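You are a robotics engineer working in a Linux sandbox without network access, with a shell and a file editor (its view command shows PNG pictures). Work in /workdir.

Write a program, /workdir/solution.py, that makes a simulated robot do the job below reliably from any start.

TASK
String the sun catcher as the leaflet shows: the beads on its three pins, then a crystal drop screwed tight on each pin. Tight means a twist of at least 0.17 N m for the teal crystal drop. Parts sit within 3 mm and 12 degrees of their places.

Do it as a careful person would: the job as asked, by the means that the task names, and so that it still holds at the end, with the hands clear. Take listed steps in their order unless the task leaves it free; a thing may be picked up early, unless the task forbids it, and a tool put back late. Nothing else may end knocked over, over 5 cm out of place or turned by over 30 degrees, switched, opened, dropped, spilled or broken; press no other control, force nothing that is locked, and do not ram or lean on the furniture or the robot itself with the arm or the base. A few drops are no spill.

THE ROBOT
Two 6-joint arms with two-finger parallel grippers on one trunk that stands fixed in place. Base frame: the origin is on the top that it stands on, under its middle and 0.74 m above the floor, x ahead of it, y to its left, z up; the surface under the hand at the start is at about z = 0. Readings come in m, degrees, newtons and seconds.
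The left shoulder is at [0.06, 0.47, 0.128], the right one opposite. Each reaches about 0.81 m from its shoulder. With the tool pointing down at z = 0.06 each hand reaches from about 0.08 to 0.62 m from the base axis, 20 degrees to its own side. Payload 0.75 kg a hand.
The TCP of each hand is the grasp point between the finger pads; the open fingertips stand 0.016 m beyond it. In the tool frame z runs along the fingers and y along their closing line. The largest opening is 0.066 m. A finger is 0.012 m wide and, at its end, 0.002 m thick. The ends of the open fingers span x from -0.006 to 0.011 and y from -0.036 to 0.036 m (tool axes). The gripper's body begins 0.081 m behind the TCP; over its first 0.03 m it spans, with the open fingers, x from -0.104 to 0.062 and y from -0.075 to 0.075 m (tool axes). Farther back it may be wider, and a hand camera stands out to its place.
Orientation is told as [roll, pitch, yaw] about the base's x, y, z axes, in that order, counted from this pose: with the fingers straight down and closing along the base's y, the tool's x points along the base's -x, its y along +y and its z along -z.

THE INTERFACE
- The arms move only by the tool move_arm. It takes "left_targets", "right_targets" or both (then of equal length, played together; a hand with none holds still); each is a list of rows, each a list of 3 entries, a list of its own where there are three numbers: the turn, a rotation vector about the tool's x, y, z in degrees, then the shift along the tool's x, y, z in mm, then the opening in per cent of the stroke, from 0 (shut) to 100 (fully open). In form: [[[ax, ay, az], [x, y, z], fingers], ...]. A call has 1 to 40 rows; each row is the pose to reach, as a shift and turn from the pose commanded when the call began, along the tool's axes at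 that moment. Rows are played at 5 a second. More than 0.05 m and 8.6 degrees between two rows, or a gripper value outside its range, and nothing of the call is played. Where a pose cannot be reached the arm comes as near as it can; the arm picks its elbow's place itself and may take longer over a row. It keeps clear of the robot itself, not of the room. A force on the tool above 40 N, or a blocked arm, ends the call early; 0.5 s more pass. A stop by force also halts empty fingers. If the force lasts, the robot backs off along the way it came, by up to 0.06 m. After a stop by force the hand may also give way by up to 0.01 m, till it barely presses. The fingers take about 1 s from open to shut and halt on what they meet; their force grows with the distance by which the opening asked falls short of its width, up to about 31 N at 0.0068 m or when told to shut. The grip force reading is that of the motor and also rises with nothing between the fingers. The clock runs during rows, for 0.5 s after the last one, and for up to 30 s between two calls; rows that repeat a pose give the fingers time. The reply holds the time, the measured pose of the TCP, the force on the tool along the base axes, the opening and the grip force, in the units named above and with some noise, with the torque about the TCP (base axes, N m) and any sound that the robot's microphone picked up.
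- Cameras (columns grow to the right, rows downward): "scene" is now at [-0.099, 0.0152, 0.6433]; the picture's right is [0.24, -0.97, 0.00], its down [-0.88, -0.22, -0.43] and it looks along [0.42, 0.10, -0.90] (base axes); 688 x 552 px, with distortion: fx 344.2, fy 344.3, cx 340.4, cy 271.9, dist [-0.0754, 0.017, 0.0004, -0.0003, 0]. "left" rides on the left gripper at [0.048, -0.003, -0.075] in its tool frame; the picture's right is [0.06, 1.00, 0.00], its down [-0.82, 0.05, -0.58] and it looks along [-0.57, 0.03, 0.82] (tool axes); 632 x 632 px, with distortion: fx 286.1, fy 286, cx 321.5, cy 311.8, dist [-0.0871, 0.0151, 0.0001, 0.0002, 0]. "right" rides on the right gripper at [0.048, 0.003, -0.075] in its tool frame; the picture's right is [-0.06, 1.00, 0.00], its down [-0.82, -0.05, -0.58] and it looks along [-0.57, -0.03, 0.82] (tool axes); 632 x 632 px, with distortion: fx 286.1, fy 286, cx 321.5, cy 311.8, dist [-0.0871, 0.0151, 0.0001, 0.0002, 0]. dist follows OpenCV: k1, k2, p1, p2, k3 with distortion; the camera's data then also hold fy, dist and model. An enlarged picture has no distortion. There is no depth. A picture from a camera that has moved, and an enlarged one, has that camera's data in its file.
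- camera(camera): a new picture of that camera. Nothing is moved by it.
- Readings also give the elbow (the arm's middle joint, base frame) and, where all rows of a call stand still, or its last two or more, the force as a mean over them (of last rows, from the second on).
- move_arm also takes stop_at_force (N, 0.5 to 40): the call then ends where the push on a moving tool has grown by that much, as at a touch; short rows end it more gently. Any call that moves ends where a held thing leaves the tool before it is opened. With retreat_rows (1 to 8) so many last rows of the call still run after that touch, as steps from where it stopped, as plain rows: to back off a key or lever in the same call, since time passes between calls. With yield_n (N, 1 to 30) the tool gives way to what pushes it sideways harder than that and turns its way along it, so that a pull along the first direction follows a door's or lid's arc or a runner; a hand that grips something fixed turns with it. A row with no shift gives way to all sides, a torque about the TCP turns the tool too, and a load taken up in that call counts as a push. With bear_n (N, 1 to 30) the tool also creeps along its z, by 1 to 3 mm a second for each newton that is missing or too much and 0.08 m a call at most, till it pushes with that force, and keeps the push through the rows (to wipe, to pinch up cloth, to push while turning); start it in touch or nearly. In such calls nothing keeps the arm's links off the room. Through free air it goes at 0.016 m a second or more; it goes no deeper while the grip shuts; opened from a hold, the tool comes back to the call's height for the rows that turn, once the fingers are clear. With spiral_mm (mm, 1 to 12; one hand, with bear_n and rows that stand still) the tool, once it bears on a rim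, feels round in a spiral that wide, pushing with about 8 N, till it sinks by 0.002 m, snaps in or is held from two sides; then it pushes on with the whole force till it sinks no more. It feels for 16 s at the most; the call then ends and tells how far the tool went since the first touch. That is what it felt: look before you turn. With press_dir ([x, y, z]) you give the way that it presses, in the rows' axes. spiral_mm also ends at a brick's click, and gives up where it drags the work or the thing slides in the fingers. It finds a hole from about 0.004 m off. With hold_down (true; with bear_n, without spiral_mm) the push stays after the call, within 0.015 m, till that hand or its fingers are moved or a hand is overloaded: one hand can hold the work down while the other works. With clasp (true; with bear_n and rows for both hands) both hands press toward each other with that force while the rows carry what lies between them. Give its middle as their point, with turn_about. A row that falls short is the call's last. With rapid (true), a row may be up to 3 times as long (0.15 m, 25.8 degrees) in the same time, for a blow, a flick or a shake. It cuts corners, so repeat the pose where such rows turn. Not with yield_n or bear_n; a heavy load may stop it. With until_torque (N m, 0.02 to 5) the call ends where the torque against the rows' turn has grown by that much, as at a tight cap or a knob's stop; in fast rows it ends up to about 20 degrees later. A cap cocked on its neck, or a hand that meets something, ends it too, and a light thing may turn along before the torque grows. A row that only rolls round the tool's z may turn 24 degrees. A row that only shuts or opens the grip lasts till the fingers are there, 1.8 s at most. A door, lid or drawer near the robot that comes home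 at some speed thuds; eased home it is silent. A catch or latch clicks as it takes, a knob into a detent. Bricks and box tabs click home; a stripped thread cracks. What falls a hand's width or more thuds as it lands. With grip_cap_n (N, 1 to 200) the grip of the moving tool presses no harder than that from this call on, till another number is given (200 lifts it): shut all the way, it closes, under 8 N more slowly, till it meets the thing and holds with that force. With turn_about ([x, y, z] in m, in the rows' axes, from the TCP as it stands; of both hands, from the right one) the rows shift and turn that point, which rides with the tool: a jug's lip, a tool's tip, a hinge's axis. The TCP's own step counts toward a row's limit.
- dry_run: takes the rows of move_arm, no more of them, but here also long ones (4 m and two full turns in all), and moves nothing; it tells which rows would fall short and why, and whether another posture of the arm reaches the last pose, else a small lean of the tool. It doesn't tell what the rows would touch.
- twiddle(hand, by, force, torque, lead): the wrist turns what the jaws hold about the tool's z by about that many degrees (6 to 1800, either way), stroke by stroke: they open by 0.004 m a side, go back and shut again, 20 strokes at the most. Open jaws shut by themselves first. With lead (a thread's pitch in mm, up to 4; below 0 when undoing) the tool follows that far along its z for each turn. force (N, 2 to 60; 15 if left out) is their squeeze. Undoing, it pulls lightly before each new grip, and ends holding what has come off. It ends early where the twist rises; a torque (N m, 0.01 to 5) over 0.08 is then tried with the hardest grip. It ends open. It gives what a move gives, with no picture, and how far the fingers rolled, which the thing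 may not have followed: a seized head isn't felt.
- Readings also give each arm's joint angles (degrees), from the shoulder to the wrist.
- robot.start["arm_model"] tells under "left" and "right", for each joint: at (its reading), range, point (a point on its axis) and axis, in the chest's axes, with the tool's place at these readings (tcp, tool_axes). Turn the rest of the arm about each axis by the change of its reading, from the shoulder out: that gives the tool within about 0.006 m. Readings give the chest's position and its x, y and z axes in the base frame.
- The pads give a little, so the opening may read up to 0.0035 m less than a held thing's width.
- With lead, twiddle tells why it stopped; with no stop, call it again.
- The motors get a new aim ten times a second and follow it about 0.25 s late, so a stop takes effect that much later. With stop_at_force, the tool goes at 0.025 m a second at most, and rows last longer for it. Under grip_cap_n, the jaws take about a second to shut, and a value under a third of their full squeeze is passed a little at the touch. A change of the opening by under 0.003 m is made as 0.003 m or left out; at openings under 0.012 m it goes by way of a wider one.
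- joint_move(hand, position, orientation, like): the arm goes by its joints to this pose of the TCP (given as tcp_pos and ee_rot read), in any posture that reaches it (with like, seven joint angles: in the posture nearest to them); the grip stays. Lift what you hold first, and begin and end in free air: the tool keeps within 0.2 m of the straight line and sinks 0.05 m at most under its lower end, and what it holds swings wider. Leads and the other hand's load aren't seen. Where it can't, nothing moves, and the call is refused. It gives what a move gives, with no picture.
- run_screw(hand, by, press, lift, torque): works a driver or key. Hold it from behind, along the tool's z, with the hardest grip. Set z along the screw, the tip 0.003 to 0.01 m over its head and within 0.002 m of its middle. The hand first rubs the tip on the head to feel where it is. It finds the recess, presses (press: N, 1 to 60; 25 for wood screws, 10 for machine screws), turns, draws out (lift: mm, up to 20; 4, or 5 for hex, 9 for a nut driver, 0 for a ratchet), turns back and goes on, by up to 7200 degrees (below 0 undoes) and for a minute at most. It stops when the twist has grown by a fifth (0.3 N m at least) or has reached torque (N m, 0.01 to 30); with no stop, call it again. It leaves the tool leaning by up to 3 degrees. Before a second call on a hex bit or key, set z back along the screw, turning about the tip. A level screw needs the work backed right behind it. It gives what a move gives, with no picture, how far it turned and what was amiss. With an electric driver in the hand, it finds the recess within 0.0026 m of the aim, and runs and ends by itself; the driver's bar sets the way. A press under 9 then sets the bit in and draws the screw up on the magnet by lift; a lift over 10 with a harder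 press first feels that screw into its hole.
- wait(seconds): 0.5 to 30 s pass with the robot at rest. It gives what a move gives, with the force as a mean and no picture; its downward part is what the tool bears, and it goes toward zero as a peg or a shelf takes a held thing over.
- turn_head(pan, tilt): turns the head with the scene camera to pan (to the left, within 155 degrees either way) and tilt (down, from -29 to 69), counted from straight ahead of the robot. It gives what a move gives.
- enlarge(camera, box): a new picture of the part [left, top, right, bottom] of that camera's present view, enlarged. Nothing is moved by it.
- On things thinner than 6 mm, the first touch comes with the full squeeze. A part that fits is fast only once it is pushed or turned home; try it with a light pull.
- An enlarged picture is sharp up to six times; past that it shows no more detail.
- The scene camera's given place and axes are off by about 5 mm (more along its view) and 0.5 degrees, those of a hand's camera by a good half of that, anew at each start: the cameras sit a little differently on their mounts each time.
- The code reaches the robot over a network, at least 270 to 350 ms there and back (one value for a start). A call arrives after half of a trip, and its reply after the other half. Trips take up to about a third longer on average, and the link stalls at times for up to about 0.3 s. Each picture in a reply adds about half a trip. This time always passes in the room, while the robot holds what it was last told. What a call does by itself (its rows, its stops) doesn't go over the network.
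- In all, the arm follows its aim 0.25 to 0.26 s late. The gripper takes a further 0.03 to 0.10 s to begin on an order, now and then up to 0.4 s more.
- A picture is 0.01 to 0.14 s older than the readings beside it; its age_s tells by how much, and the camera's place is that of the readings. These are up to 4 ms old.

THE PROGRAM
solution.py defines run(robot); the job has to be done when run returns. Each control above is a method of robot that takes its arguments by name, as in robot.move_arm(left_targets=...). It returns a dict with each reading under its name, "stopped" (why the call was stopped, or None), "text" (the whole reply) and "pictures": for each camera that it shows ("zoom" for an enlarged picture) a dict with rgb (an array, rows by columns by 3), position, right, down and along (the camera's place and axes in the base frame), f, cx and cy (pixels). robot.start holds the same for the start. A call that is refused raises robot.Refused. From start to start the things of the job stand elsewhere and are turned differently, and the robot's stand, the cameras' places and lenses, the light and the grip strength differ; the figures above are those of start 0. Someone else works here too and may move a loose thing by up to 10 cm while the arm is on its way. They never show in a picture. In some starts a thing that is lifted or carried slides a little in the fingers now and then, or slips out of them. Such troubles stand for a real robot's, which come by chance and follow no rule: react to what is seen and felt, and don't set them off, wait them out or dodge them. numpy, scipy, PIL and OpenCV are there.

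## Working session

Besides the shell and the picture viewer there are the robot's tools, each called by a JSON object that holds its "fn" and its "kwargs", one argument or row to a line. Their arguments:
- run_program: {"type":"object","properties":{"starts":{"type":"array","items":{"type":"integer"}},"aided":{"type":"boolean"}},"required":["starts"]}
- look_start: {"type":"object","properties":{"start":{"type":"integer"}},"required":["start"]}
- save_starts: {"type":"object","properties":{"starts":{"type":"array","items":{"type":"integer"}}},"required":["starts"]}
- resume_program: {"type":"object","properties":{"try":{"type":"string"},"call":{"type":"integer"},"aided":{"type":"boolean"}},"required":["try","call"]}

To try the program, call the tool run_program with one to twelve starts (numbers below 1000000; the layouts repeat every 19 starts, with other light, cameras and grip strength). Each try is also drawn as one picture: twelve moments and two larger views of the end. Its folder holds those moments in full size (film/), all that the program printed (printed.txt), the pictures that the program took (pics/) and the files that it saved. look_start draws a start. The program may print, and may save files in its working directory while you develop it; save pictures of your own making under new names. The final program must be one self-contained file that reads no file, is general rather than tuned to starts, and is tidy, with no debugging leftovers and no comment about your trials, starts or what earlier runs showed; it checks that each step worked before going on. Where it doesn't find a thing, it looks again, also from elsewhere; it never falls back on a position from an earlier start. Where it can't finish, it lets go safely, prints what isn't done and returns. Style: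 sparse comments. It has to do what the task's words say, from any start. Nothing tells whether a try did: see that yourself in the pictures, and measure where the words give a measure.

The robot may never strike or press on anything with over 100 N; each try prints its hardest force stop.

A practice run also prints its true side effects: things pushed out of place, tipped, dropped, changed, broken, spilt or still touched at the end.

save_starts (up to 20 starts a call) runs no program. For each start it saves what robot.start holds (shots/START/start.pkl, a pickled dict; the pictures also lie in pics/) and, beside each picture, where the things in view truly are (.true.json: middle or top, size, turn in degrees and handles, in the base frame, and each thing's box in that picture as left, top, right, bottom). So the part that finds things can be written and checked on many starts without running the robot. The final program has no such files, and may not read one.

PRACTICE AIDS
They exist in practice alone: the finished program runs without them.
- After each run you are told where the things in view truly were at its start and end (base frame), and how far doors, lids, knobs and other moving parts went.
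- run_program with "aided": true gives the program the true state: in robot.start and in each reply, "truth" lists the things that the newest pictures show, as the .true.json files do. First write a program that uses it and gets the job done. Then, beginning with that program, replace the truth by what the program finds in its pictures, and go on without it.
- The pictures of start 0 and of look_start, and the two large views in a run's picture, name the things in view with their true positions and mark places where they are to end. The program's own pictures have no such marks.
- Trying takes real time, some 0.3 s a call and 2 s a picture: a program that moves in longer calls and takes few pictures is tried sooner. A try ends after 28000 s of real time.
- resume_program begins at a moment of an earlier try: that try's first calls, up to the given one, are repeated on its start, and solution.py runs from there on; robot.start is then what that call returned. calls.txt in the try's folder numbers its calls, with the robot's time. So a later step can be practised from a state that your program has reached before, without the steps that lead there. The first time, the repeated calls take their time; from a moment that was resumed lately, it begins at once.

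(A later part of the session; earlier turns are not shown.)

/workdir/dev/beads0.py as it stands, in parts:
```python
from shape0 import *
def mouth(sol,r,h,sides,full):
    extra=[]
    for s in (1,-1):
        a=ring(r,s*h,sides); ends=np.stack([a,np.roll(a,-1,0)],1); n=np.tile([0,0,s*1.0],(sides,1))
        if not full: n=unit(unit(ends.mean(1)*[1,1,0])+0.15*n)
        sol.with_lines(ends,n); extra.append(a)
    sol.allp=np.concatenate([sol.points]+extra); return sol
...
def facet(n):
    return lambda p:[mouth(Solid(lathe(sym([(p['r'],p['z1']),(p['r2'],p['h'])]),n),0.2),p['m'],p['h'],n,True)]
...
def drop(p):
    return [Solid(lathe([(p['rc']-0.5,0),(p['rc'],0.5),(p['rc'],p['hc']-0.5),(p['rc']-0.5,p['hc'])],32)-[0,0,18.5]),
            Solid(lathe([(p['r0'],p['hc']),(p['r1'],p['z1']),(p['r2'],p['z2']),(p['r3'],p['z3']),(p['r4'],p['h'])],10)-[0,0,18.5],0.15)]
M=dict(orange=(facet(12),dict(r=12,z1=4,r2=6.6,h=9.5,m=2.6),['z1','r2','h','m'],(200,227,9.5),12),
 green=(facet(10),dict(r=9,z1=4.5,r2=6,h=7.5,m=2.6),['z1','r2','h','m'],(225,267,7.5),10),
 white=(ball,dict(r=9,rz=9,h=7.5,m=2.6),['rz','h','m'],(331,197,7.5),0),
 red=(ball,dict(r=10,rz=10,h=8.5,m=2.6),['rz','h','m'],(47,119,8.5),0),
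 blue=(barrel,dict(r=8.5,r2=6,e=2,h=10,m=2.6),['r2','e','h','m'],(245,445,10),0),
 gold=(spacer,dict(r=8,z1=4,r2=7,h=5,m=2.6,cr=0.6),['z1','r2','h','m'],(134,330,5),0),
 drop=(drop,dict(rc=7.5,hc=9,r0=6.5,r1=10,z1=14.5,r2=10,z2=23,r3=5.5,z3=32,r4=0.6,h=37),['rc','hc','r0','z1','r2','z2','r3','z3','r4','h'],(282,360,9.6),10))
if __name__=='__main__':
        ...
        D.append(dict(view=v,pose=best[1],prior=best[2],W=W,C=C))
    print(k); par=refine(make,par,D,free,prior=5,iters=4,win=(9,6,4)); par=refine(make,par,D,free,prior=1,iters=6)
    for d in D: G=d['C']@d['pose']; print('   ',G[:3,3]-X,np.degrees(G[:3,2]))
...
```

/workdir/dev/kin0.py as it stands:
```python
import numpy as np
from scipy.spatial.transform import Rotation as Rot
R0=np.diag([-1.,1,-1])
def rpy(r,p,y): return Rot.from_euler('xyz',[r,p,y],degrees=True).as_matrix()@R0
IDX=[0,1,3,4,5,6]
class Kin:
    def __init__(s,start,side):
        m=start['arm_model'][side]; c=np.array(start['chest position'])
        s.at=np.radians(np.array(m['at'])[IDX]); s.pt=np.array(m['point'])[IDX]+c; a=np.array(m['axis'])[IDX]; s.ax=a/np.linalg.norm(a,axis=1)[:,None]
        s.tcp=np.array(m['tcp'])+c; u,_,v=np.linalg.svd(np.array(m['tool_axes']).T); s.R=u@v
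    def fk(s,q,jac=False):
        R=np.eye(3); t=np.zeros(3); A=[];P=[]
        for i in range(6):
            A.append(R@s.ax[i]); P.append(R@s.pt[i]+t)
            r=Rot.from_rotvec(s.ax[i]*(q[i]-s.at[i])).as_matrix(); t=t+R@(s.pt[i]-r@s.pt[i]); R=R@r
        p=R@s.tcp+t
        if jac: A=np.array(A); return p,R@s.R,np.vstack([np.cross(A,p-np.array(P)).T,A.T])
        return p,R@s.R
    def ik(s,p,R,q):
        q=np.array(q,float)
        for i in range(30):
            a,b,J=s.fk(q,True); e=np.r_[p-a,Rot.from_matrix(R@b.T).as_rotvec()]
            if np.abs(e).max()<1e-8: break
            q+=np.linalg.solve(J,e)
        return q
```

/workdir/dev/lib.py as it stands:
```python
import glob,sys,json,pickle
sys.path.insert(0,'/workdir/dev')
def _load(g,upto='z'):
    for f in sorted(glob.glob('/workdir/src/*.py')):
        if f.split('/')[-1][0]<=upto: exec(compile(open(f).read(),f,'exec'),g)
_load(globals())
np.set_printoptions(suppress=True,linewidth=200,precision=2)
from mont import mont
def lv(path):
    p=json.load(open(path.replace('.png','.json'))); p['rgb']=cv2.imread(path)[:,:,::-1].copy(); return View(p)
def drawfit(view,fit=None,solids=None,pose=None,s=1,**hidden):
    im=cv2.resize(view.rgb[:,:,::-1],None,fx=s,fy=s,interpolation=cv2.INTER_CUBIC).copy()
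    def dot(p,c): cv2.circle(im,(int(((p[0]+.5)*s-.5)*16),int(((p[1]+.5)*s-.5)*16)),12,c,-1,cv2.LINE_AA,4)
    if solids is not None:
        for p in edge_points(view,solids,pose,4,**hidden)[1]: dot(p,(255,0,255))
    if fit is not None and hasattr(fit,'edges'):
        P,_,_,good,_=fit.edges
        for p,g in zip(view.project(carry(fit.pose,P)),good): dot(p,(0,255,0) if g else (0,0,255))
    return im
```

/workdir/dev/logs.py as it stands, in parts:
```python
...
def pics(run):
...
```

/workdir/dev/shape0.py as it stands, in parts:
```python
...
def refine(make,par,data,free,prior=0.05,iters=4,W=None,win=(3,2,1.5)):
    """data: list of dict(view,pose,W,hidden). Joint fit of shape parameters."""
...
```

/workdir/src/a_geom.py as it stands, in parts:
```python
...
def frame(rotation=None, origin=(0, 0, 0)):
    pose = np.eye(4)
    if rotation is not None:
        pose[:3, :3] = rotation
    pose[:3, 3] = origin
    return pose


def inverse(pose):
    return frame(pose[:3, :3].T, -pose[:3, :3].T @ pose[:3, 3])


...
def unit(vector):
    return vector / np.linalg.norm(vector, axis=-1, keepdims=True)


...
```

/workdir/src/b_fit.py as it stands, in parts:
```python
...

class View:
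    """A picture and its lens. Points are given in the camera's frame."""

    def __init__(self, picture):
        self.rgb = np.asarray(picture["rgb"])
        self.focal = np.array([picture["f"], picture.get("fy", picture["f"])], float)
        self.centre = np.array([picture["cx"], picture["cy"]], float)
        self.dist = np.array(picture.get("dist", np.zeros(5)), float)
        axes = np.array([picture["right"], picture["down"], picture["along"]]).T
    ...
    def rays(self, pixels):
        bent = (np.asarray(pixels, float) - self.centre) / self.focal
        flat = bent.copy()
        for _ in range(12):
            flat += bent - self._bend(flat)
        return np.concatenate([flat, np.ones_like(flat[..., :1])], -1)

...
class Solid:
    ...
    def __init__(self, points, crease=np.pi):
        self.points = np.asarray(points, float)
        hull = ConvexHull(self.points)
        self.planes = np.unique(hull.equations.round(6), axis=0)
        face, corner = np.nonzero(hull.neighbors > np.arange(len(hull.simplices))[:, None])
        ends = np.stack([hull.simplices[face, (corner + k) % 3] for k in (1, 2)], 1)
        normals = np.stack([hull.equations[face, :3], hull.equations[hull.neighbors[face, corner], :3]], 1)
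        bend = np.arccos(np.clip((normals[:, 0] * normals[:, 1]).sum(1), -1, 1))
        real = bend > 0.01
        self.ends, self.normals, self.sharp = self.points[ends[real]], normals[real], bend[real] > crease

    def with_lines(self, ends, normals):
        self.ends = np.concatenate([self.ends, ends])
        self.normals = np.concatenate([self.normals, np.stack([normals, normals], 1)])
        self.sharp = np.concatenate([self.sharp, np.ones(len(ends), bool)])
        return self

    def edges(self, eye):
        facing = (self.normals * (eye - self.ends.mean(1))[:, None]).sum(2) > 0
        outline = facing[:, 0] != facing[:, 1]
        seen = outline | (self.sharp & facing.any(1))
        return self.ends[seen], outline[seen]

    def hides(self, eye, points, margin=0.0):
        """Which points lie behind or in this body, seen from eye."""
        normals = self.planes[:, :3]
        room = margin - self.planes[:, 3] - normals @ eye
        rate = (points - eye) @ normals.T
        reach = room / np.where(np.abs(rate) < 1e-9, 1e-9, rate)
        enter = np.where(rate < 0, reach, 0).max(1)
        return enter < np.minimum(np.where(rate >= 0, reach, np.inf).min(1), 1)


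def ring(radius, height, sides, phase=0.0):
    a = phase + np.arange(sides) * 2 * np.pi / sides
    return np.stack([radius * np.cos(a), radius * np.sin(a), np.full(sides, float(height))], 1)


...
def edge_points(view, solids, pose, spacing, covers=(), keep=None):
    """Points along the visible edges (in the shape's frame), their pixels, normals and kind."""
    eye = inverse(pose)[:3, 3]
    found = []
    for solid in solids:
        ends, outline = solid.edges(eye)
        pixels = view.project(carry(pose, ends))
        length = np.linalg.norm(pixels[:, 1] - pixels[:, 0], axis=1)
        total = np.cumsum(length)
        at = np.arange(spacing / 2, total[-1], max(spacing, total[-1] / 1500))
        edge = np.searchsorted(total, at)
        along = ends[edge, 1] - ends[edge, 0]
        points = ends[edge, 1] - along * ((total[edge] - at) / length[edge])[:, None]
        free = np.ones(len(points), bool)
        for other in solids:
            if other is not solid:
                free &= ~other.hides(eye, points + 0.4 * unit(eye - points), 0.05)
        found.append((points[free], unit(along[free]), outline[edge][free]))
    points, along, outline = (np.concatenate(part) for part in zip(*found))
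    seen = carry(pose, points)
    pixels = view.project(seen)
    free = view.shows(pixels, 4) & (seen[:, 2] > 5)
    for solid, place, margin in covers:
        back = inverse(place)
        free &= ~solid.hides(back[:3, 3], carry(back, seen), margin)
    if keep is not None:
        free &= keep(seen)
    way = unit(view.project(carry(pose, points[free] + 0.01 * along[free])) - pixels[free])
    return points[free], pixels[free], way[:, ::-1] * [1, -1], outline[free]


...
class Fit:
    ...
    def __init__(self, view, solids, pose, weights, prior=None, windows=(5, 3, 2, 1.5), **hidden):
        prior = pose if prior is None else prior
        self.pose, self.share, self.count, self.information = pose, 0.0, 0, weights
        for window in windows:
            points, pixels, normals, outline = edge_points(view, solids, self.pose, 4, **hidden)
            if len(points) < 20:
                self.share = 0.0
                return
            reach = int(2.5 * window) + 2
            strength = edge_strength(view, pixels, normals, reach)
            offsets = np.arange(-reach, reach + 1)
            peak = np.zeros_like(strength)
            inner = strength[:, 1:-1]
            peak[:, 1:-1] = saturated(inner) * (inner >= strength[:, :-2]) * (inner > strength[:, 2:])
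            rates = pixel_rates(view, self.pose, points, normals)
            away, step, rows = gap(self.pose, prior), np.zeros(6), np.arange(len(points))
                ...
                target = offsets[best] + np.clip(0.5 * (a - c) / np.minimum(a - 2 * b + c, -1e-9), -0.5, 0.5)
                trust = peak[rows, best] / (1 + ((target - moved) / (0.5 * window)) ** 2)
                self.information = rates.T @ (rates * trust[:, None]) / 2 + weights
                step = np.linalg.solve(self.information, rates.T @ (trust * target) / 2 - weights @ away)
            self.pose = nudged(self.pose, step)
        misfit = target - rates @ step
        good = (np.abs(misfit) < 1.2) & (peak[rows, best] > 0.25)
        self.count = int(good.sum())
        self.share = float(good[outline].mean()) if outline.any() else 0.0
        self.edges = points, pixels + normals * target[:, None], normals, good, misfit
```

View /workdir/view/a.png

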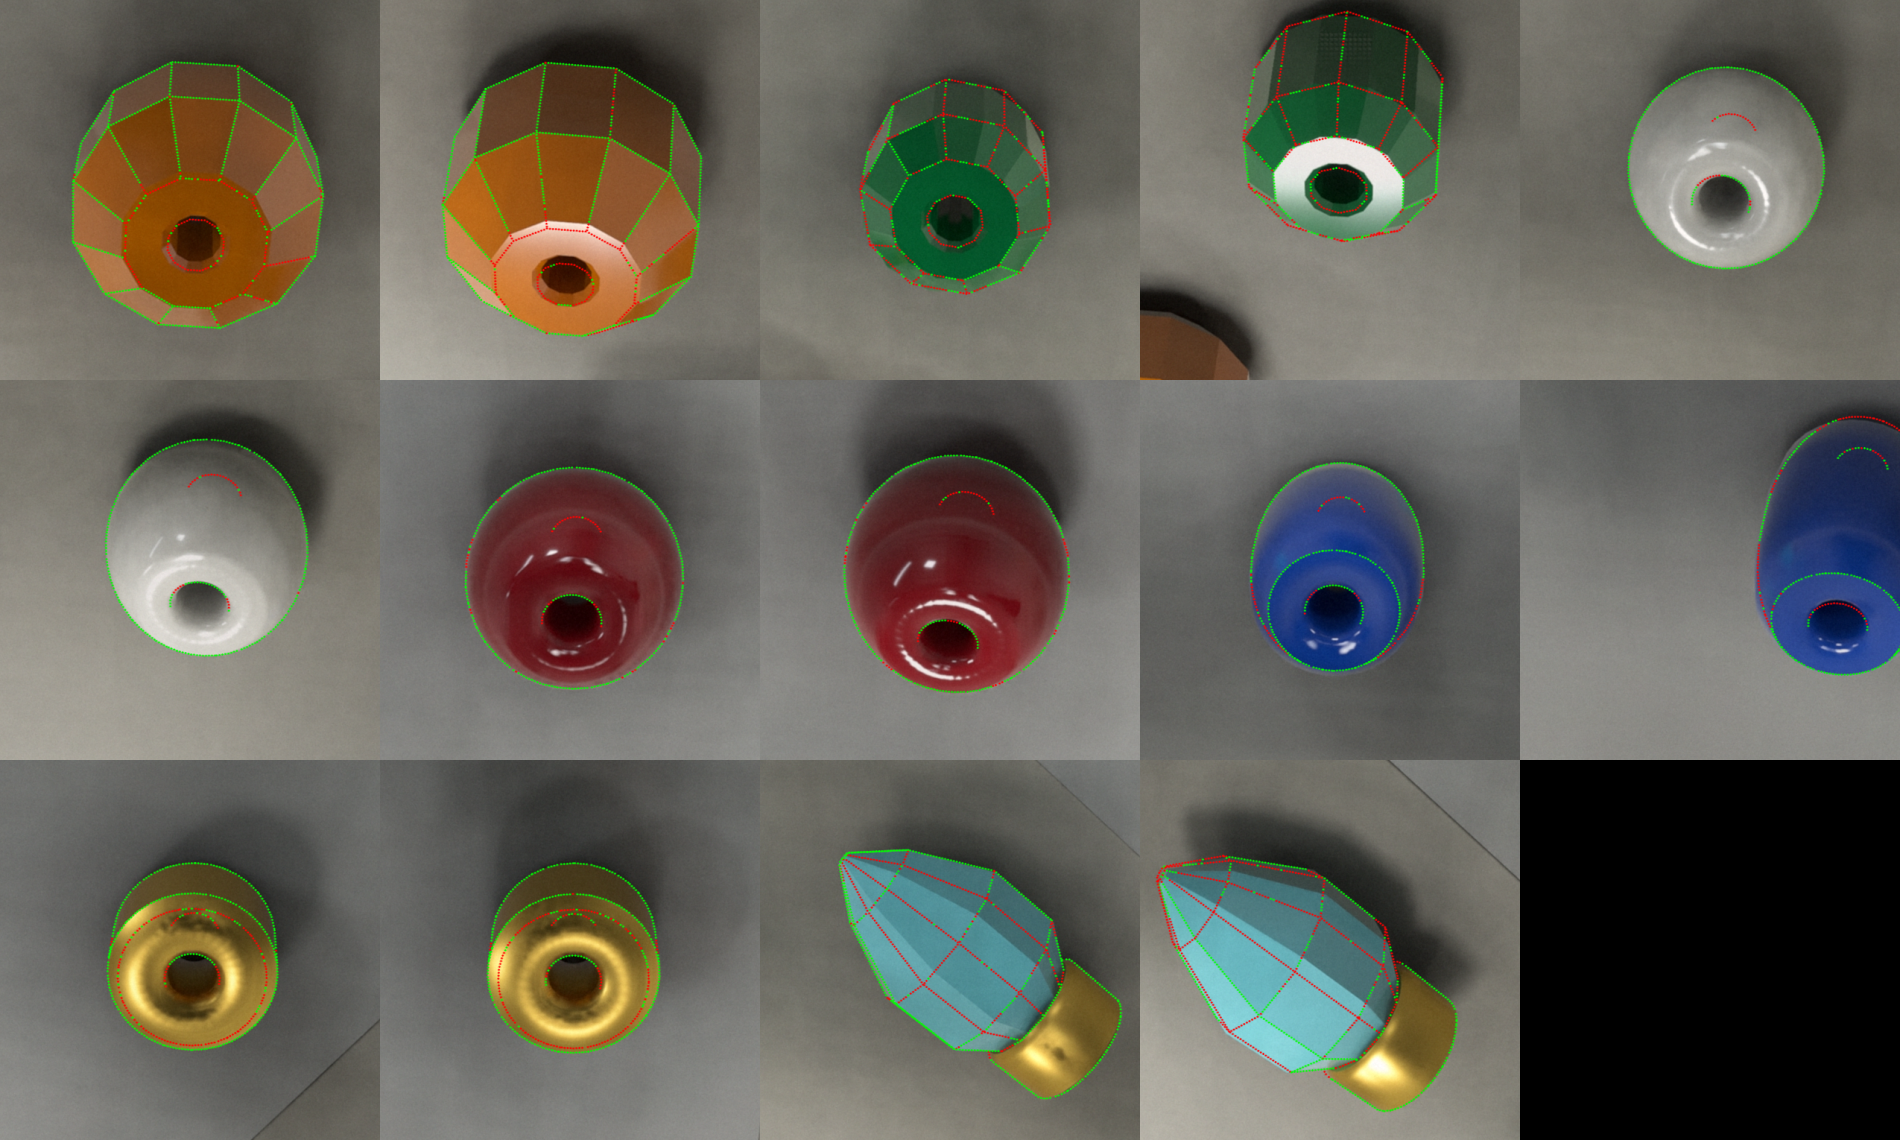

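```bash
cd /workdir; python3 - <<'E'
s=open('src/b_fit.py').read()
old=s[s.index("        self.ends, self.normals, self.sharp = self.points"):s.index("    def hides(")]
new='''        self.ends, self.normals, self.sharp = self.points[ends[real]], normals[real], bend[real] > crease
        self.rim = np.zeros(len(self.ends), bool)

    def bored(self, radius, height, sides, sharp):
        """Adds the rim of a hole in the face at this height."""
        corners = ring(radius, height, sides)
        ends = np.stack([corners, np.roll(corners, -1, 0)], 1)
        face = np.tile(np.sign(height) * UP, (sides, 1))
        wall = face if sharp else 0.15 * face - unit(ends.mean(1) * [1, 1, 0])
        self.ends = np.concatenate([self.ends, ends])
        self.normals = np.concatenate([self.normals, np.stack([face, wall], 1)])
        self.sharp = np.r_[self.sharp, np.full(sides, sharp)]
        self.rim = np.r_[self.rim, np.ones(sides, bool)]
        return self

    def edges(self, eye):
        facing = (self.normals * (eye - self.ends.mean(1))[:, None]).sum(2) > 0
        outline = facing[:, 0] != facing[:, 1]
        seen = (outline | self.sharp & facing.any(1)) & (facing[:, 0] | ~self.rim)
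        return self.ends[seen], np.where(self.rim, RIM, np.where(outline, OUTLINE, CREASE))[seen]

'''
s=s.replace(old,new)
s=s.replace("class View:","OUTLINE, CREASE, RIM = range(3)\n\n\nclass View:")
s=s.replace("ends, outline = solid.edges(eye)","ends, role = solid.edges(eye)").replace("unit(along[free]), outline[edge][free]))","unit(along[free]), role[edge][free]))").replace("points, along, outline = (np","points, along, role = (np").replace("[1, -1], outline[free]","[1, -1], role[free]").replace("their pixels, normals and kind","their pixels, normals and role")
s=s.replace("points, pixels, normals, outline = edge_points(view, solids, self.pose","points, pixels, normals, role = edge_points(view, solids, self.pose")
s=s.replace("        self.share = float(good[outline].mean()) if outline.any() else 0.0\n","        self.share = good[role == OUTLINE].sum() / max((role == OUTLINE).sum(), 20)\n        self.rim_share = good[role == RIM].sum() / max((role == RIM).sum(), 5)\n")
s=s.replace("self.pose, self.share, self.count, self.information = pose, 0.0, 0, weights","self.pose, self.information = pose, weights\n        self.share = self.rim_share = self.count = 0")
s=s.replace("                self.share = 0.0\n","")
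open('src/b_fit.py','w').write(s)
s=open('dev/beads0.py').read()
s=s.replace(s[s.index("def mouth"):s.index("def sym")],'''def mouth(sol,r,h,sides,full):
    sol.bored(r,h,sides,full).bored(r,-h,sides,full)
    sol.allp=np.concatenate([sol.points,ring(r,h,sides),ring(r,-h,sides)]); return sol
''')
s=s.replace("facet(10)","facet(12)").replace("(225,267,7.5),10","(225,267,7.5),12").replace("r2=6.6,h=9.5,m=2.6","r2=7,h=9.5,m=2.9").replace("z1=4,r2=7,h=9.5","z1=4.5,r2=7,h=9.5").replace("r2=6,h=7.5,m=2.6","r2=6,h=7.5,m=2.9")
s=s.replace("(p['r4'],p['h'])],10)","(p['r4'],p['h'])],8)").replace("(282,360,9.6),10","(282,360,9.3),8").replace("cr=0.6","cr=0.75").replace("z1=4,r2=7,h=5","z1=3.8,r2=7,h=4.85")
s=s.replace("r=8.5,r2=6,e=2,h=10","r=8.5,r2=5.9,e=2.5,h=10")
s=s.replace("    print(k); par=refine(make,par,D,free,prior=5,iters=4,win=(9,6,4))","    print(k); par=refine(make,par,D,free,prior=5,iters=6,win=(9,6,4))")
open('dev/beads0.py','w').write(s)
E
python3 dev/beads0.py | grep -v "^{.*XX" | awk '/^\{/{n++; if(n%2==1) next} {print}'
cat > dev/finger0.py <<'E'
from shape0 import *
def wedge(p,s,w):
    return np.array([[x,s*(w/2+p['g']+yy),z] for x,yy,z in [(p['x0'],0,p['z']),(p['x1'],0,p['z']),(p['x0'],p['t'],p['z']),(p['x1'],p['t'],p['z']),(p['x2'],0,-4),(p['x3'],0,-4),(p['x2'],p['t2'],-4),(p['x4'],p['t2'],-4)]])
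par=dict(x0=-6,x1=6,z=16,t=2,x2=-6,x3=11,x4=11,t2=12,g=0)
P=[p for p in logs.pics('005_start1') if p['zoom'] and p['tag'].startswith('finger')]
# corner picking through line fits
def tool(p,v):
    r=p['read']; T=frame(kin0.rpy(*r['left_ee_rot']),1000*np.array(r['left_tcp_pos'])); return inverse(T)@v.told
for p in P:
    v=lv(p['file']); g=cv2.GaussianBlur(v.rgb.astype('f4').max(2),(0,0),1); m=(g<62).astype('u1')
    c=max(cv2.findContours(m,cv2.RETR_EXTERNAL,cv2.CHAIN_APPROX_NONE)[0],key=cv2.contourArea); a=cv2.approxPolyDP(c,1.5,True)[:,0]
    M=tool(p,v); w=p['read']['left_width']*1000; print(p['tag'],w,M[:3,3],a.tolist())
    s=-1 if a[:,0].min()==0 else 1
    for q in a:
        if 3<q.min() and q.max()<628: print('     ',q,(v.rays(q)@M[:3,:3].T).round(4).tolist())
print(M.round(4).tolist())
E
python3 dev/finger0.py
```

```text
orange
{'r': 12.0, 'z1': 4.53, 'r2': 6.97, 'h': 9.5, 'm': 3.19} sd [0.01 0.01 0.02 0.01] rms 0.46 share [0.99 0.98 0.93 0.82]
    [ 1.67 -1.5  -1.19] [ 0.84 -0.24 57.29]
    [ 1.78 -2.37 -0.88] [ 0.92 -0.45 57.29]
    [ 1.37 -1.92 -1.64] [ 0.94  0.02 57.29]
    [ 2.1  -1.96 -0.44] [ 0.82  0.62 57.29]
green
{'r': 9.0, 'z1': 4.52, 'r2': 5.98, 'h': 7.48, 'm': 2.7} sd [0.02 0.01 0.02 0.01] rms 0.38 share [0.99 0.98 0.86 0.95]
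    [ 1.29 -1.23 -1.4 ] [ 0.83 -0.29 57.29]
    [ 1.4  -2.4  -1.29] [ 0.83 -0.44 57.29]
    [ 0.99 -1.44 -1.44] [ 0.96  0.1  57.29]
    [ 1.63 -1.28 -0.53] [ 1.1  -0.02 57.29]
white
{'r': 9.0, 'rz': 8.99, 'h': 6.4, 'm': 2.23} sd [0.04 0.09 0.04] rms 0.33 share [1.   1.   0.99 1.  ]
    [1.21 1.44 3.77] [ 0.59 -0.15 57.29]
    [2.84 0.07 3.96] [ 0.68 -0.18 57.29]
    [0.5  2.58 2.3 ] [ 0.64  0.13 57.29]
    [ 1.23 -0.94  6.21] [ 0.02  0.02 57.3 ]
red
{'r': 10.0, 'rz': 10.17, 'h': 7.61, 'm': 2.25} sd [0.04 0.08 0.04] rms 0.55 share [0.94 0.88 0.88 0.87]
    [2.33 0.7  4.28] [ 0.38 -0.29 57.29]
    [ 3.8  -0.6   4.45] [ 0.47 -0.35 57.29]
    [2.69 2.05 2.25] [ 0.51  0.06 57.29]
    [ 2.16 -1.54  6.06] [ 0.26  0.1  57.3 ]
blue
{'r': 8.5, 'r2': 6.07, 'e': 2.47, 'h': 10.35, 'm': 2.67} sd [0.01 0.05 0.05 0.02] rms 0.50 share [0.58 0.66 0.61 0.86]
    [-1.01 -2.26 -2.46] [ 0.39  0.12 57.29]
    [-0.44 -2.04 -1.95] [ 1.9  -0.58 57.26]
    [-1.08 -1.53 -3.29] [ 0.43 -0.13 57.29]
    [-0.95 -1.85 -2.3 ] [ 0.3  -1.14 57.28]
gold
{'r': 8.0, 'z1': 3.78, 'r2': 6.96, 'h': 4.35, 'm': 2.39, 'cr': 0.75} sd [0.04 1.   0.18 0.06] rms 0.34 share [0.97 0.96 1.  ]
    [ 1.32 -0.72 -0.17] [ 0.46 -0.07 57.29]
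    [ 2.13 -1.29 -0.25] [ 0.68 -0.28 57.29]
    [ 1.48 -1.46  0.25] [-1.06  0.5  57.28]
drop
{'rc': 7.74, 'hc': 8.7, 'r0': 6.39, 'r1': 10.0, 'z1': 13.89, 'r2': 9.99, 'z2': 22.85, 'r3': 5.5, 'z3': 31.79, 'r4': 0.81, 'h': 36.76} sd [0.01 0.04 0.04 0.02 0.02 0.03 0.02 0.04 0.03 0.05] rms 0.32 share [0.94 0.97 0.94 0.93]
    [ 0.15 -1.14 -0.18] [-57.29   0.25   0.84]
    [ 0.82 -1.61 -0.14] [-57.29   0.26   1.07]
    [-0.53 -1.89 -1.02] [-57.28   0.55   1.01]
    [ 0.35 -1.62  0.64] [-57.29   0.15   0.85]
finger100 65.9 [ 46.62  -3.55 -75.35] [[324, 163], [294, 162], [0, 228], [0, 631], [211, 631], [347, 310]]
      [324 163] [-0.4077, -0.3154, 0.9495]
      [294 162] [-0.4083, -0.3336, 0.9499]
      [347 310] [-0.4798, -0.297, 0.8982]
finger100 65.9 [ 46.62  -3.55 -75.45] [[306, 168], [269, 311], [357, 595], [358, 608], [364, 617], [368, 631], [631, 631], [631, 275], [332, 170]]
      [306 168] [-0.4014, 0.3407, 0.9262]
      [269 311] [-0.4731, 0.3227, 0.8766]
      [357 595] [-0.6097, 0.3841, 0.7782]
      [358 608] [-0.6161, 0.3851, 0.7737]
      [364 617] [-0.6203, 0.389, 0.7706]
      [332 170] [-0.4014, 0.3564, 0.9255]
finger60 40.099999999999994 [ 46.73  -3.11 -75.37] [[325, 158], [299, 156], [0, 240], [0, 631], [232, 631], [274, 495], [279, 485], [294, 429], [297, 425], [296, 420], [298, 418], [297, 415], [300, 413], [304, 387], [309, 380], [307, 374], [310, 373], [315, 363], [315, 357], [319, 356], [324, 342], [336, 330], [390, 256], [389, 254], [383, 256], [382, 259], [380, 258], [379, 263], [373, 267], [373, 270], [364, 277], [361, 283], [353, 286], [349, 293], [341, 297], [338, 296], [333, 260]]
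      [325 158] [-0.4067, -0.1845, 0.9447]
      [299 156] [-0.4067, -0.2, 0.9454]
      [274 495] [-0.5721, -0.2049, 0.8295]
      [279 485] [-0.5671, -0.2023, 0.833]
      [294 429] [-0.5394, -0.195, 0.8521]
      [297 425] [-0.5373, -0.1933, 0.8535]
      [296 420] [-0.5349, -0.1941, 0.8552]
      [298 418] [-0.5339, -0.193, 0.8559]
      [297 415] [-0.5325, -0.1936, 0.8569]
      [300 413] [-0.5314, -0.1919, 0.8576]
      [304 387] [-0.5186, -0.1903, 0.8665]
      [309 380] [-0.5151, -0.1875, 0.8688]
      [307 374] [-0.5122, -0.1889, 0.8709]
      [310 373] [-0.5116, -0.1871, 0.8712]
      [315 363] [-0.5066, -0.1845, 0.8747]
      [315 357] [-0.5037, -0.1846, 0.8767]
      [319 356] [-0.5031, -0.1823, 0.8771]
      [324 342] [-0.4961, -0.1797, 0.8818]
      [336 330] [-0.4898, -0.173, 0.8859]
      [390 256] [-0.452, -0.1431, 0.9112]
      [389 254] [-0.4511, -0.1437, 0.9119]
      [383 256] [-0.4522, -0.1472, 0.9112]
      [382 259] [-0.4537, -0.1478, 0.9102]
      [380 258] [-0.4533, -0.149, 0.9106]
      [379 263] [-0.4558, -0.1494, 0.9088]
      [373 267] [-0.4579, -0.1529, 0.9075]
      [373 270] [-0.4594, -0.1528, 0.9065]
      [364 277] [-0.4631, -0.1579, 0.9041]
      [361 283] [-0.4661, -0.1595, 0.902]
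      [353 286] [-0.4679, -0.1642, 0.901]
      [349 293] [-0.4714, -0.1663, 0.8986]
      [341 297] [-0.4736, -0.171, 0.8972]
      [338 296] [-0.4733, -0.1728, 0.8976]
      [333 260] [-0.456, -0.1768, 0.9099]
finger60 40.099999999999994 [ 46.73  -3.11 -75.47] [[310, 163], [284, 311], [355, 631], [631, 631], [631, 284], [335, 164]]
      [310 163] [-0.4038, 0.2134, 0.9301]
      [284 311] [-0.4762, 0.2023, 0.8797]
      [335 164] [-0.4034, 0.2282, 0.9298]
finger30 19.900000000000002 [ 46.72  -2.96 -75.42] [[326, 155], [310, 152], [296, 154], [0, 255], [0, 631], [216, 631], [215, 626], [217, 624], [219, 628], [221, 627], [219, 623], [214, 624], [212, 622], [216, 617], [219, 621], [223, 614], [219, 612], [220, 615], [218, 616], [215, 612], [212, 612], [220, 604], [218, 600], [215, 600], [219, 585], [224, 587], [221, 590], [224, 589], [225, 592], [228, 589], [221, 580], [221, 576], [225, 577], [230, 573], [231, 576], [235, 575], [237, 580], [241, 575], [245, 576], [246, 572], [238, 574], [236, 568], [238, 566], [251, 566], [253, 561], [247, 553], [253, 546], [258, 546], [256, 544], [257, 541], [260, 543], [264, 538], [262, 535], [266, 532], [264, 528], [276, 524], [270, 521], [271, 514], [274, 512], [271, 506], [277, 506], [268, 506], [268, 502], [274, 500], [270, 494], [275, 489], [271, 486], [272, 483], [268, 477], [270, 475], [271, 463], [267, 460], [271, 459], [273, 454], [276, 458], [275, 465], [278, 467], [276, 452], [266, 452], [264, 448], [261, 450], [257, 445], [264, 438], [265, 443], [268, 439], [274, 445], [269, 449], [273, 450], [277, 446], [272, 442], [275, 438], [272, 436], [259, 438], [262, 433], [261, 425], [264, 421], [266, 424], [269, 424], [268, 419], [273, 416], [269, 415], [266, 417], [265, 414], [267, 405], [270, 403], [268, 400], [271, 393], [270, 390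], [275, 390], [276, 384], [283, 376], [278, 375], [281, 372], [278, 368], [283, 363], [290, 369], [289, 372], [295, 364], [288, 363], [284, 359], [289, 355], [287, 353], [282, 355], [281, 352], [284, 349], [287, 351], [292, 349], [300, 354], [300, 347], [297, 351], [290, 344], [285, 343], [291, 339], [287, 339], [291, 332], [288, 331], [286, 333], [285, 330], [289, 326], [297, 329], [294, 331], [294, 337], [299, 338], [301, 341], [305, 338], [298, 332], [300, 325], [298, 327], [292, 325], [292, 322], [297, 320], [298, 315], [293, 319], [290, 314], [293, 307], [296, 311], [301, 312], [307, 306], [303, 303], [305, 305], [301, 309], [297, 306], [300, 300], [298, 297], [302, 292], [300, 290], [301, 292], [295, 295], [295, 290], [292, 289], [299, 287], [296, 281], [300, 285], [302, 284], [298, 271], [303, 266], [296, 256], [299, 254], [304, 259], [304, 254], [307, 257], [310, 255], [309, 253], [302, 253], [304, 250], [303, 241], [306, 239], [304, 234], [299, 235], [297, 230], [301, 228], [298, 224], [303, 217], [300, 213], [301, 219], [299, 221], [292, 218], [297, 211], [294, 208], [295, 203], [291, 200], [303, 183], [323, 163]]
      [326 155] [-0.4062, -0.087, 0.941]
      [310 152] [-0.4053, -0.0965, 0.942]
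      [296 154] [-0.4067, -0.1047, 0.9413]
      [215 626] [-0.6369, -0.1389, 0.7813]
      [217 624] [-0.6359, -0.1378, 0.782]
      [221 627] [-0.6372, -0.1354, 0.781]
      [219 623] [-0.6353, -0.1367, 0.7823]
      [214 624] [-0.636, -0.1396, 0.782]
      [212 622] [-0.6351, -0.1408, 0.7827]
      [216 617] [-0.6326, -0.1386, 0.7844]
      [219 621] [-0.6344, -0.1367, 0.783]
      [223 614] [-0.6309, -0.1346, 0.7854]
      [219 612] [-0.63, -0.137, 0.7861]
      [220 615] [-0.6314, -0.1363, 0.7851]
      [218 616] [-0.632, -0.1375, 0.7847]
      [215 612] [-0.6302, -0.1393, 0.7861]
      [212 612] [-0.6303, -0.1411, 0.7861]
      [220 604] [-0.6261, -0.1366, 0.7888]
      [218 600] [-0.6243, -0.1379, 0.7901]
      [215 600] [-0.6244, -0.1397, 0.7901]
      [219 585] [-0.617, -0.1378, 0.7952]
      [224 587] [-0.6178, -0.1348, 0.7945]
      [221 590] [-0.6194, -0.1364, 0.7935]
      [224 589] [-0.6188, -0.1347, 0.7939]
      [225 592] [-0.6202, -0.134, 0.7928]
      [228 589] [-0.6186, -0.1323, 0.7939]
      [221 580] [-0.6146, -0.1367, 0.7969]
      [221 576] [-0.6126, -0.1368, 0.7983]
      [225 577] [-0.613, -0.1344, 0.7979]
      [230 573] [-0.6109, -0.1316, 0.7993]
      [231 576] [-0.6123, -0.1309, 0.7983]
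      [235 575] [-0.6117, -0.1286, 0.7986]
      [237 580] [-0.614, -0.1273, 0.7969]
      [241 575] [-0.6114, -0.1251, 0.7986]
      [245 576] [-0.6118, -0.1227, 0.7983]
      [246 572] [-0.6098, -0.1222, 0.7996]
      [238 574] [-0.6111, -0.1269, 0.7989]
      [236 568] [-0.6082, -0.1282, 0.801]
      [238 566] [-0.6072, -0.1271, 0.8017]
      [251 566] [-0.6068, -0.1195, 0.8017]
      [253 561] [-0.6043, -0.1184, 0.8033]
      [247 553] [-0.6006, -0.1222, 0.8061]
      [253 546] [-0.5971, -0.1188, 0.8084]
      [258 546] [-0.5969, -0.1159, 0.8084]
      [256 544] [-0.596, -0.1171, 0.8091]
      [257 541] [-0.5945, -0.1166, 0.8101]
      [260 543] [-0.5954, -0.1148, 0.8095]
      [264 538] [-0.5928, -0.1126, 0.8111]
      [262 535] [-0.5914, -0.1139, 0.8122]
      [266 532] [-0.5899, -0.1116, 0.8132]
      [264 528] [-0.588, -0.1129, 0.8145]
      [276 524] [-0.5857, -0.1059, 0.8159]
      [270 521] [-0.5844, -0.1096, 0.8169]
      [271 514] [-0.581, -0.1092, 0.8193]
      [274 512] [-0.5799, -0.1075, 0.82]
      [271 506] [-0.5772, -0.1094, 0.822]
      [277 506] [-0.5769, -0.1059, 0.822]
      [268 506] [-0.5773, -0.1112, 0.822]
      [268 502] [-0.5753, -0.1113, 0.8233]
      [274 500] [-0.5742, -0.1078, 0.824]
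      [270 494] [-0.5714, -0.1103, 0.8261]
      [275 489] [-0.5688, -0.1075, 0.8278]
      [271 486] [-0.5675, -0.11, 0.8288]
      [272 483] [-0.566, -0.1095, 0.8298]
      [268 477] [-0.5633, -0.112, 0.8318]
      [270 475] [-0.5623, -0.1109, 0.8325]
      [271 463] [-0.5564, -0.1106, 0.8366]
      [267 460] [-0.5551, -0.1131, 0.8376]
      [271 459] [-0.5545, -0.1107, 0.8379]
      [273 454] [-0.552, -0.1097, 0.8396]
      [276 458] [-0.5539, -0.1078, 0.8383]
      [275 465] [-0.5573, -0.1082, 0.8359]
      [278 467] [-0.5581, -0.1064, 0.8352]
      [276 452] [-0.551, -0.108, 0.8403]
      [266 452] [-0.5513, -0.1139, 0.8403]
      [264 448] [-0.5495, -0.1152, 0.8417]
      [261 450] [-0.5505, -0.1169, 0.841]
      [257 445] [-0.5483, -0.1194, 0.8427]
      [264 438] [-0.5446, -0.1154, 0.845]
      [265 443] [-0.547, -0.1147, 0.8434]
      [268 439] [-0.545, -0.1131, 0.8447]
      [274 445] [-0.5477, -0.1094, 0.8427]
      [269 449] [-0.5498, -0.1122, 0.8413]
      [273 450] [-0.5501, -0.1098, 0.841]
      [277 446] [-0.548, -0.1076, 0.8423]
      [272 442] [-0.5463, -0.1106, 0.8437]
      [275 438] [-0.5443, -0.109, 0.845]
      [272 436] [-0.5434, -0.1108, 0.8457]
      [259 438] [-0.5448, -0.1184, 0.845]
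      [262 433] [-0.5423, -0.1168, 0.8467]
      [261 425] [-0.5385, -0.1176, 0.8495]
      [264 421] [-0.5365, -0.1159, 0.8508]
      [266 424] [-0.5378, -0.1147, 0.8498]
      [269 424] [-0.5377, -0.1129, 0.8498]
      [268 419] [-0.5354, -0.1136, 0.8515]
      [273 416] [-0.5337, -0.1108, 0.8525]
      [269 415] [-0.5334, -0.1132, 0.8528]
      [266 417] [-0.5345, -0.1149, 0.8522]
      [265 414] [-0.5331, -0.1155, 0.8532]
      [267 405] [-0.5286, -0.1146, 0.8562]
      [270 403] [-0.5276, -0.1129, 0.8569]
      [268 400] [-0.5262, -0.1142, 0.8579]
      [271 393] [-0.5227, -0.1126, 0.8603]
      [270 390] [-0.5213, -0.1133, 0.8613]
      [275 390] [-0.5211, -0.1103, 0.8613]
      [276 384] [-0.5182, -0.1099, 0.8634]
      [283 376] [-0.5141, -0.106, 0.8661]
      [278 375] [-0.5138, -0.109, 0.8664]
      [281 372] [-0.5123, -0.1073, 0.8674]
      [278 368] [-0.5104, -0.1092, 0.8688]
      [283 363] [-0.5079, -0.1064, 0.8705]
      [290 369] [-0.5105, -0.1021, 0.8684]
      [289 372] [-0.512, -0.1026, 0.8674]
      [295 364] [-0.5079, -0.0993, 0.8701]
      [288 363] [-0.5077, -0.1035, 0.8705]
      [284 359] [-0.5059, -0.1059, 0.8718]
      [289 355] [-0.5038, -0.1031, 0.8732]
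      [287 353] [-0.5029, -0.1043, 0.8739]
      [282 355] [-0.504, -0.1072, 0.8732]
      [281 352] [-0.5026, -0.1079, 0.8742]
      [284 349] [-0.5011, -0.1062, 0.8752]
      [287 351] [-0.5019, -0.1044, 0.8745]
      [292 349] [-0.5008, -0.1015, 0.8752]
      [300 354] [-0.5029, -0.0966, 0.8735]
      [300 347] [-0.4996, -0.0968, 0.8759]
      [297 351] [-0.5016, -0.0985, 0.8745]
      [290 344] [-0.4985, -0.1028, 0.8769]
      [285 343] [-0.4982, -0.1058, 0.8772]
      [291 339] [-0.496, -0.1024, 0.8786]
      [287 339] [-0.4962, -0.1047, 0.8786]
      [291 332] [-0.4926, -0.1026, 0.881]
      [288 331] [-0.4923, -0.1044, 0.8813]
      [286 333] [-0.4933, -0.1055, 0.8806]
      [285 330] [-0.4919, -0.1062, 0.8817]
      [289 326] [-0.4898, -0.1039, 0.883]
      [297 329] [-0.491, -0.0991, 0.882]
      [294 331] [-0.4921, -0.1008, 0.8813]
      [294 337] [-0.4949, -0.1007, 0.8793]
      [299 338] [-0.4953, -0.0977, 0.8789]
      [301 341] [-0.4966, -0.0964, 0.8779]
      [305 338] [-0.495, -0.0942, 0.8789]
      [298 332] [-0.4924, -0.0984, 0.881]
      [300 325] [-0.489, -0.0975, 0.8833]
      [298 327] [-0.49, -0.0986, 0.8827]
      [292 325] [-0.4892, -0.1022, 0.8834]
      [292 322] [-0.4878, -0.1023, 0.8844]
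      [297 320] [-0.4867, -0.0994, 0.885]
      [298 315] [-0.4842, -0.0989, 0.8867]
      [293 319] [-0.4863, -0.1018, 0.8854]
      [290 314] [-0.484, -0.1037, 0.8871]
      [293 307] [-0.4805, -0.1021, 0.8895]
      [296 311] [-0.4824, -0.1002, 0.8881]
      [301 312] [-0.4827, -0.0973, 0.8878]
      [307 306] [-0.4796, -0.0939, 0.8898]
      [303 303] [-0.4783, -0.0963, 0.8908]
      [305 305] [-0.4791, -0.0951, 0.8901]
      [301 309] [-0.4812, -0.0973, 0.8888]
      [297 306] [-0.4799, -0.0998, 0.8898]
      [300 300] [-0.4769, -0.0982, 0.8918]
      [298 297] [-0.4755, -0.0994, 0.8928]
      [302 292] [-0.473, -0.0972, 0.8945]
      [300 290] [-0.4721, -0.0985, 0.8952]
      [301 292] [-0.473, -0.0978, 0.8945]
      [295 295] [-0.4747, -0.1013, 0.8935]
      [295 290] [-0.4723, -0.1014, 0.8952]
      [292 289] [-0.4719, -0.1032, 0.8956]
      [299 287] [-0.4707, -0.0991, 0.8962]
      [296 281] [-0.4679, -0.1011, 0.8983]
      [300 285] [-0.4697, -0.0986, 0.8969]
      [302 284] [-0.4691, -0.0975, 0.8972]
      [298 271] [-0.463, -0.1002, 0.9017]
      [303 266] [-0.4604, -0.0974, 0.9034]
      [296 256] [-0.4559, -0.1018, 0.9067]
      [299 254] [-0.4548, -0.1001, 0.9074]
      [304 259] [-0.457, -0.097, 0.9057]
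      [304 254] [-0.4546, -0.0971, 0.9074]
      [307 257] [-0.456, -0.0953, 0.9064]
      [310 255] [-0.4549, -0.0936, 0.9071]
      [309 253] [-0.454, -0.0942, 0.9078]
      [302 253] [-0.4542, -0.0983, 0.9078]
      [304 250] [-0.4527, -0.0973, 0.9088]
      [303 241] [-0.4484, -0.0981, 0.9118]
      [306 239] [-0.4473, -0.0964, 0.9125]
      [304 234] [-0.445, -0.0977, 0.9142]
      [299 235] [-0.4456, -0.1006, 0.9139]
      [297 230] [-0.4433, -0.1019, 0.9156]
      [301 228] [-0.4422, -0.0996, 0.9162]
      [298 224] [-0.4404, -0.1015, 0.9176]
      [303 217] [-0.4368, -0.0988, 0.92]
      [300 213] [-0.435, -0.1007, 0.9213]
      [301 219] [-0.4379, -0.0999, 0.9193]
      [299 221] [-0.4389, -0.101, 0.9186]
      [292 218] [-0.4377, -0.1052, 0.9196]
      [297 211] [-0.4341, -0.1025, 0.922]
      [294 208] [-0.4328, -0.1043, 0.923]
      [295 203] [-0.4304, -0.1039, 0.9247]
      [291 200] [-0.4291, -0.1063, 0.9257]
      [303 183] [-0.4205, -0.0997, 0.9315]
      [323 163] [-0.4101, -0.0885, 0.9383]
finger30 19.900000000000002 [ 46.72  -2.96 -75.52] [[307, 157], [289, 306], [339, 631], [631, 631], [631, 296], [332, 158]]
      [307 157] [-0.4045, 0.1154, 0.9337]
      [289 306] [-0.4767, 0.1091, 0.8833]
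      [332 158] [-0.4041, 0.1301, 0.9333]
[[0.0594, -0.8167, -0.5741, 46.7249], [0.9982, 0.0483, 0.0345, -2.9564], [-0.0005, -0.5751, 0.8181, -75.5247], [0.0, 0.0, 0.0, 1.0]]
```

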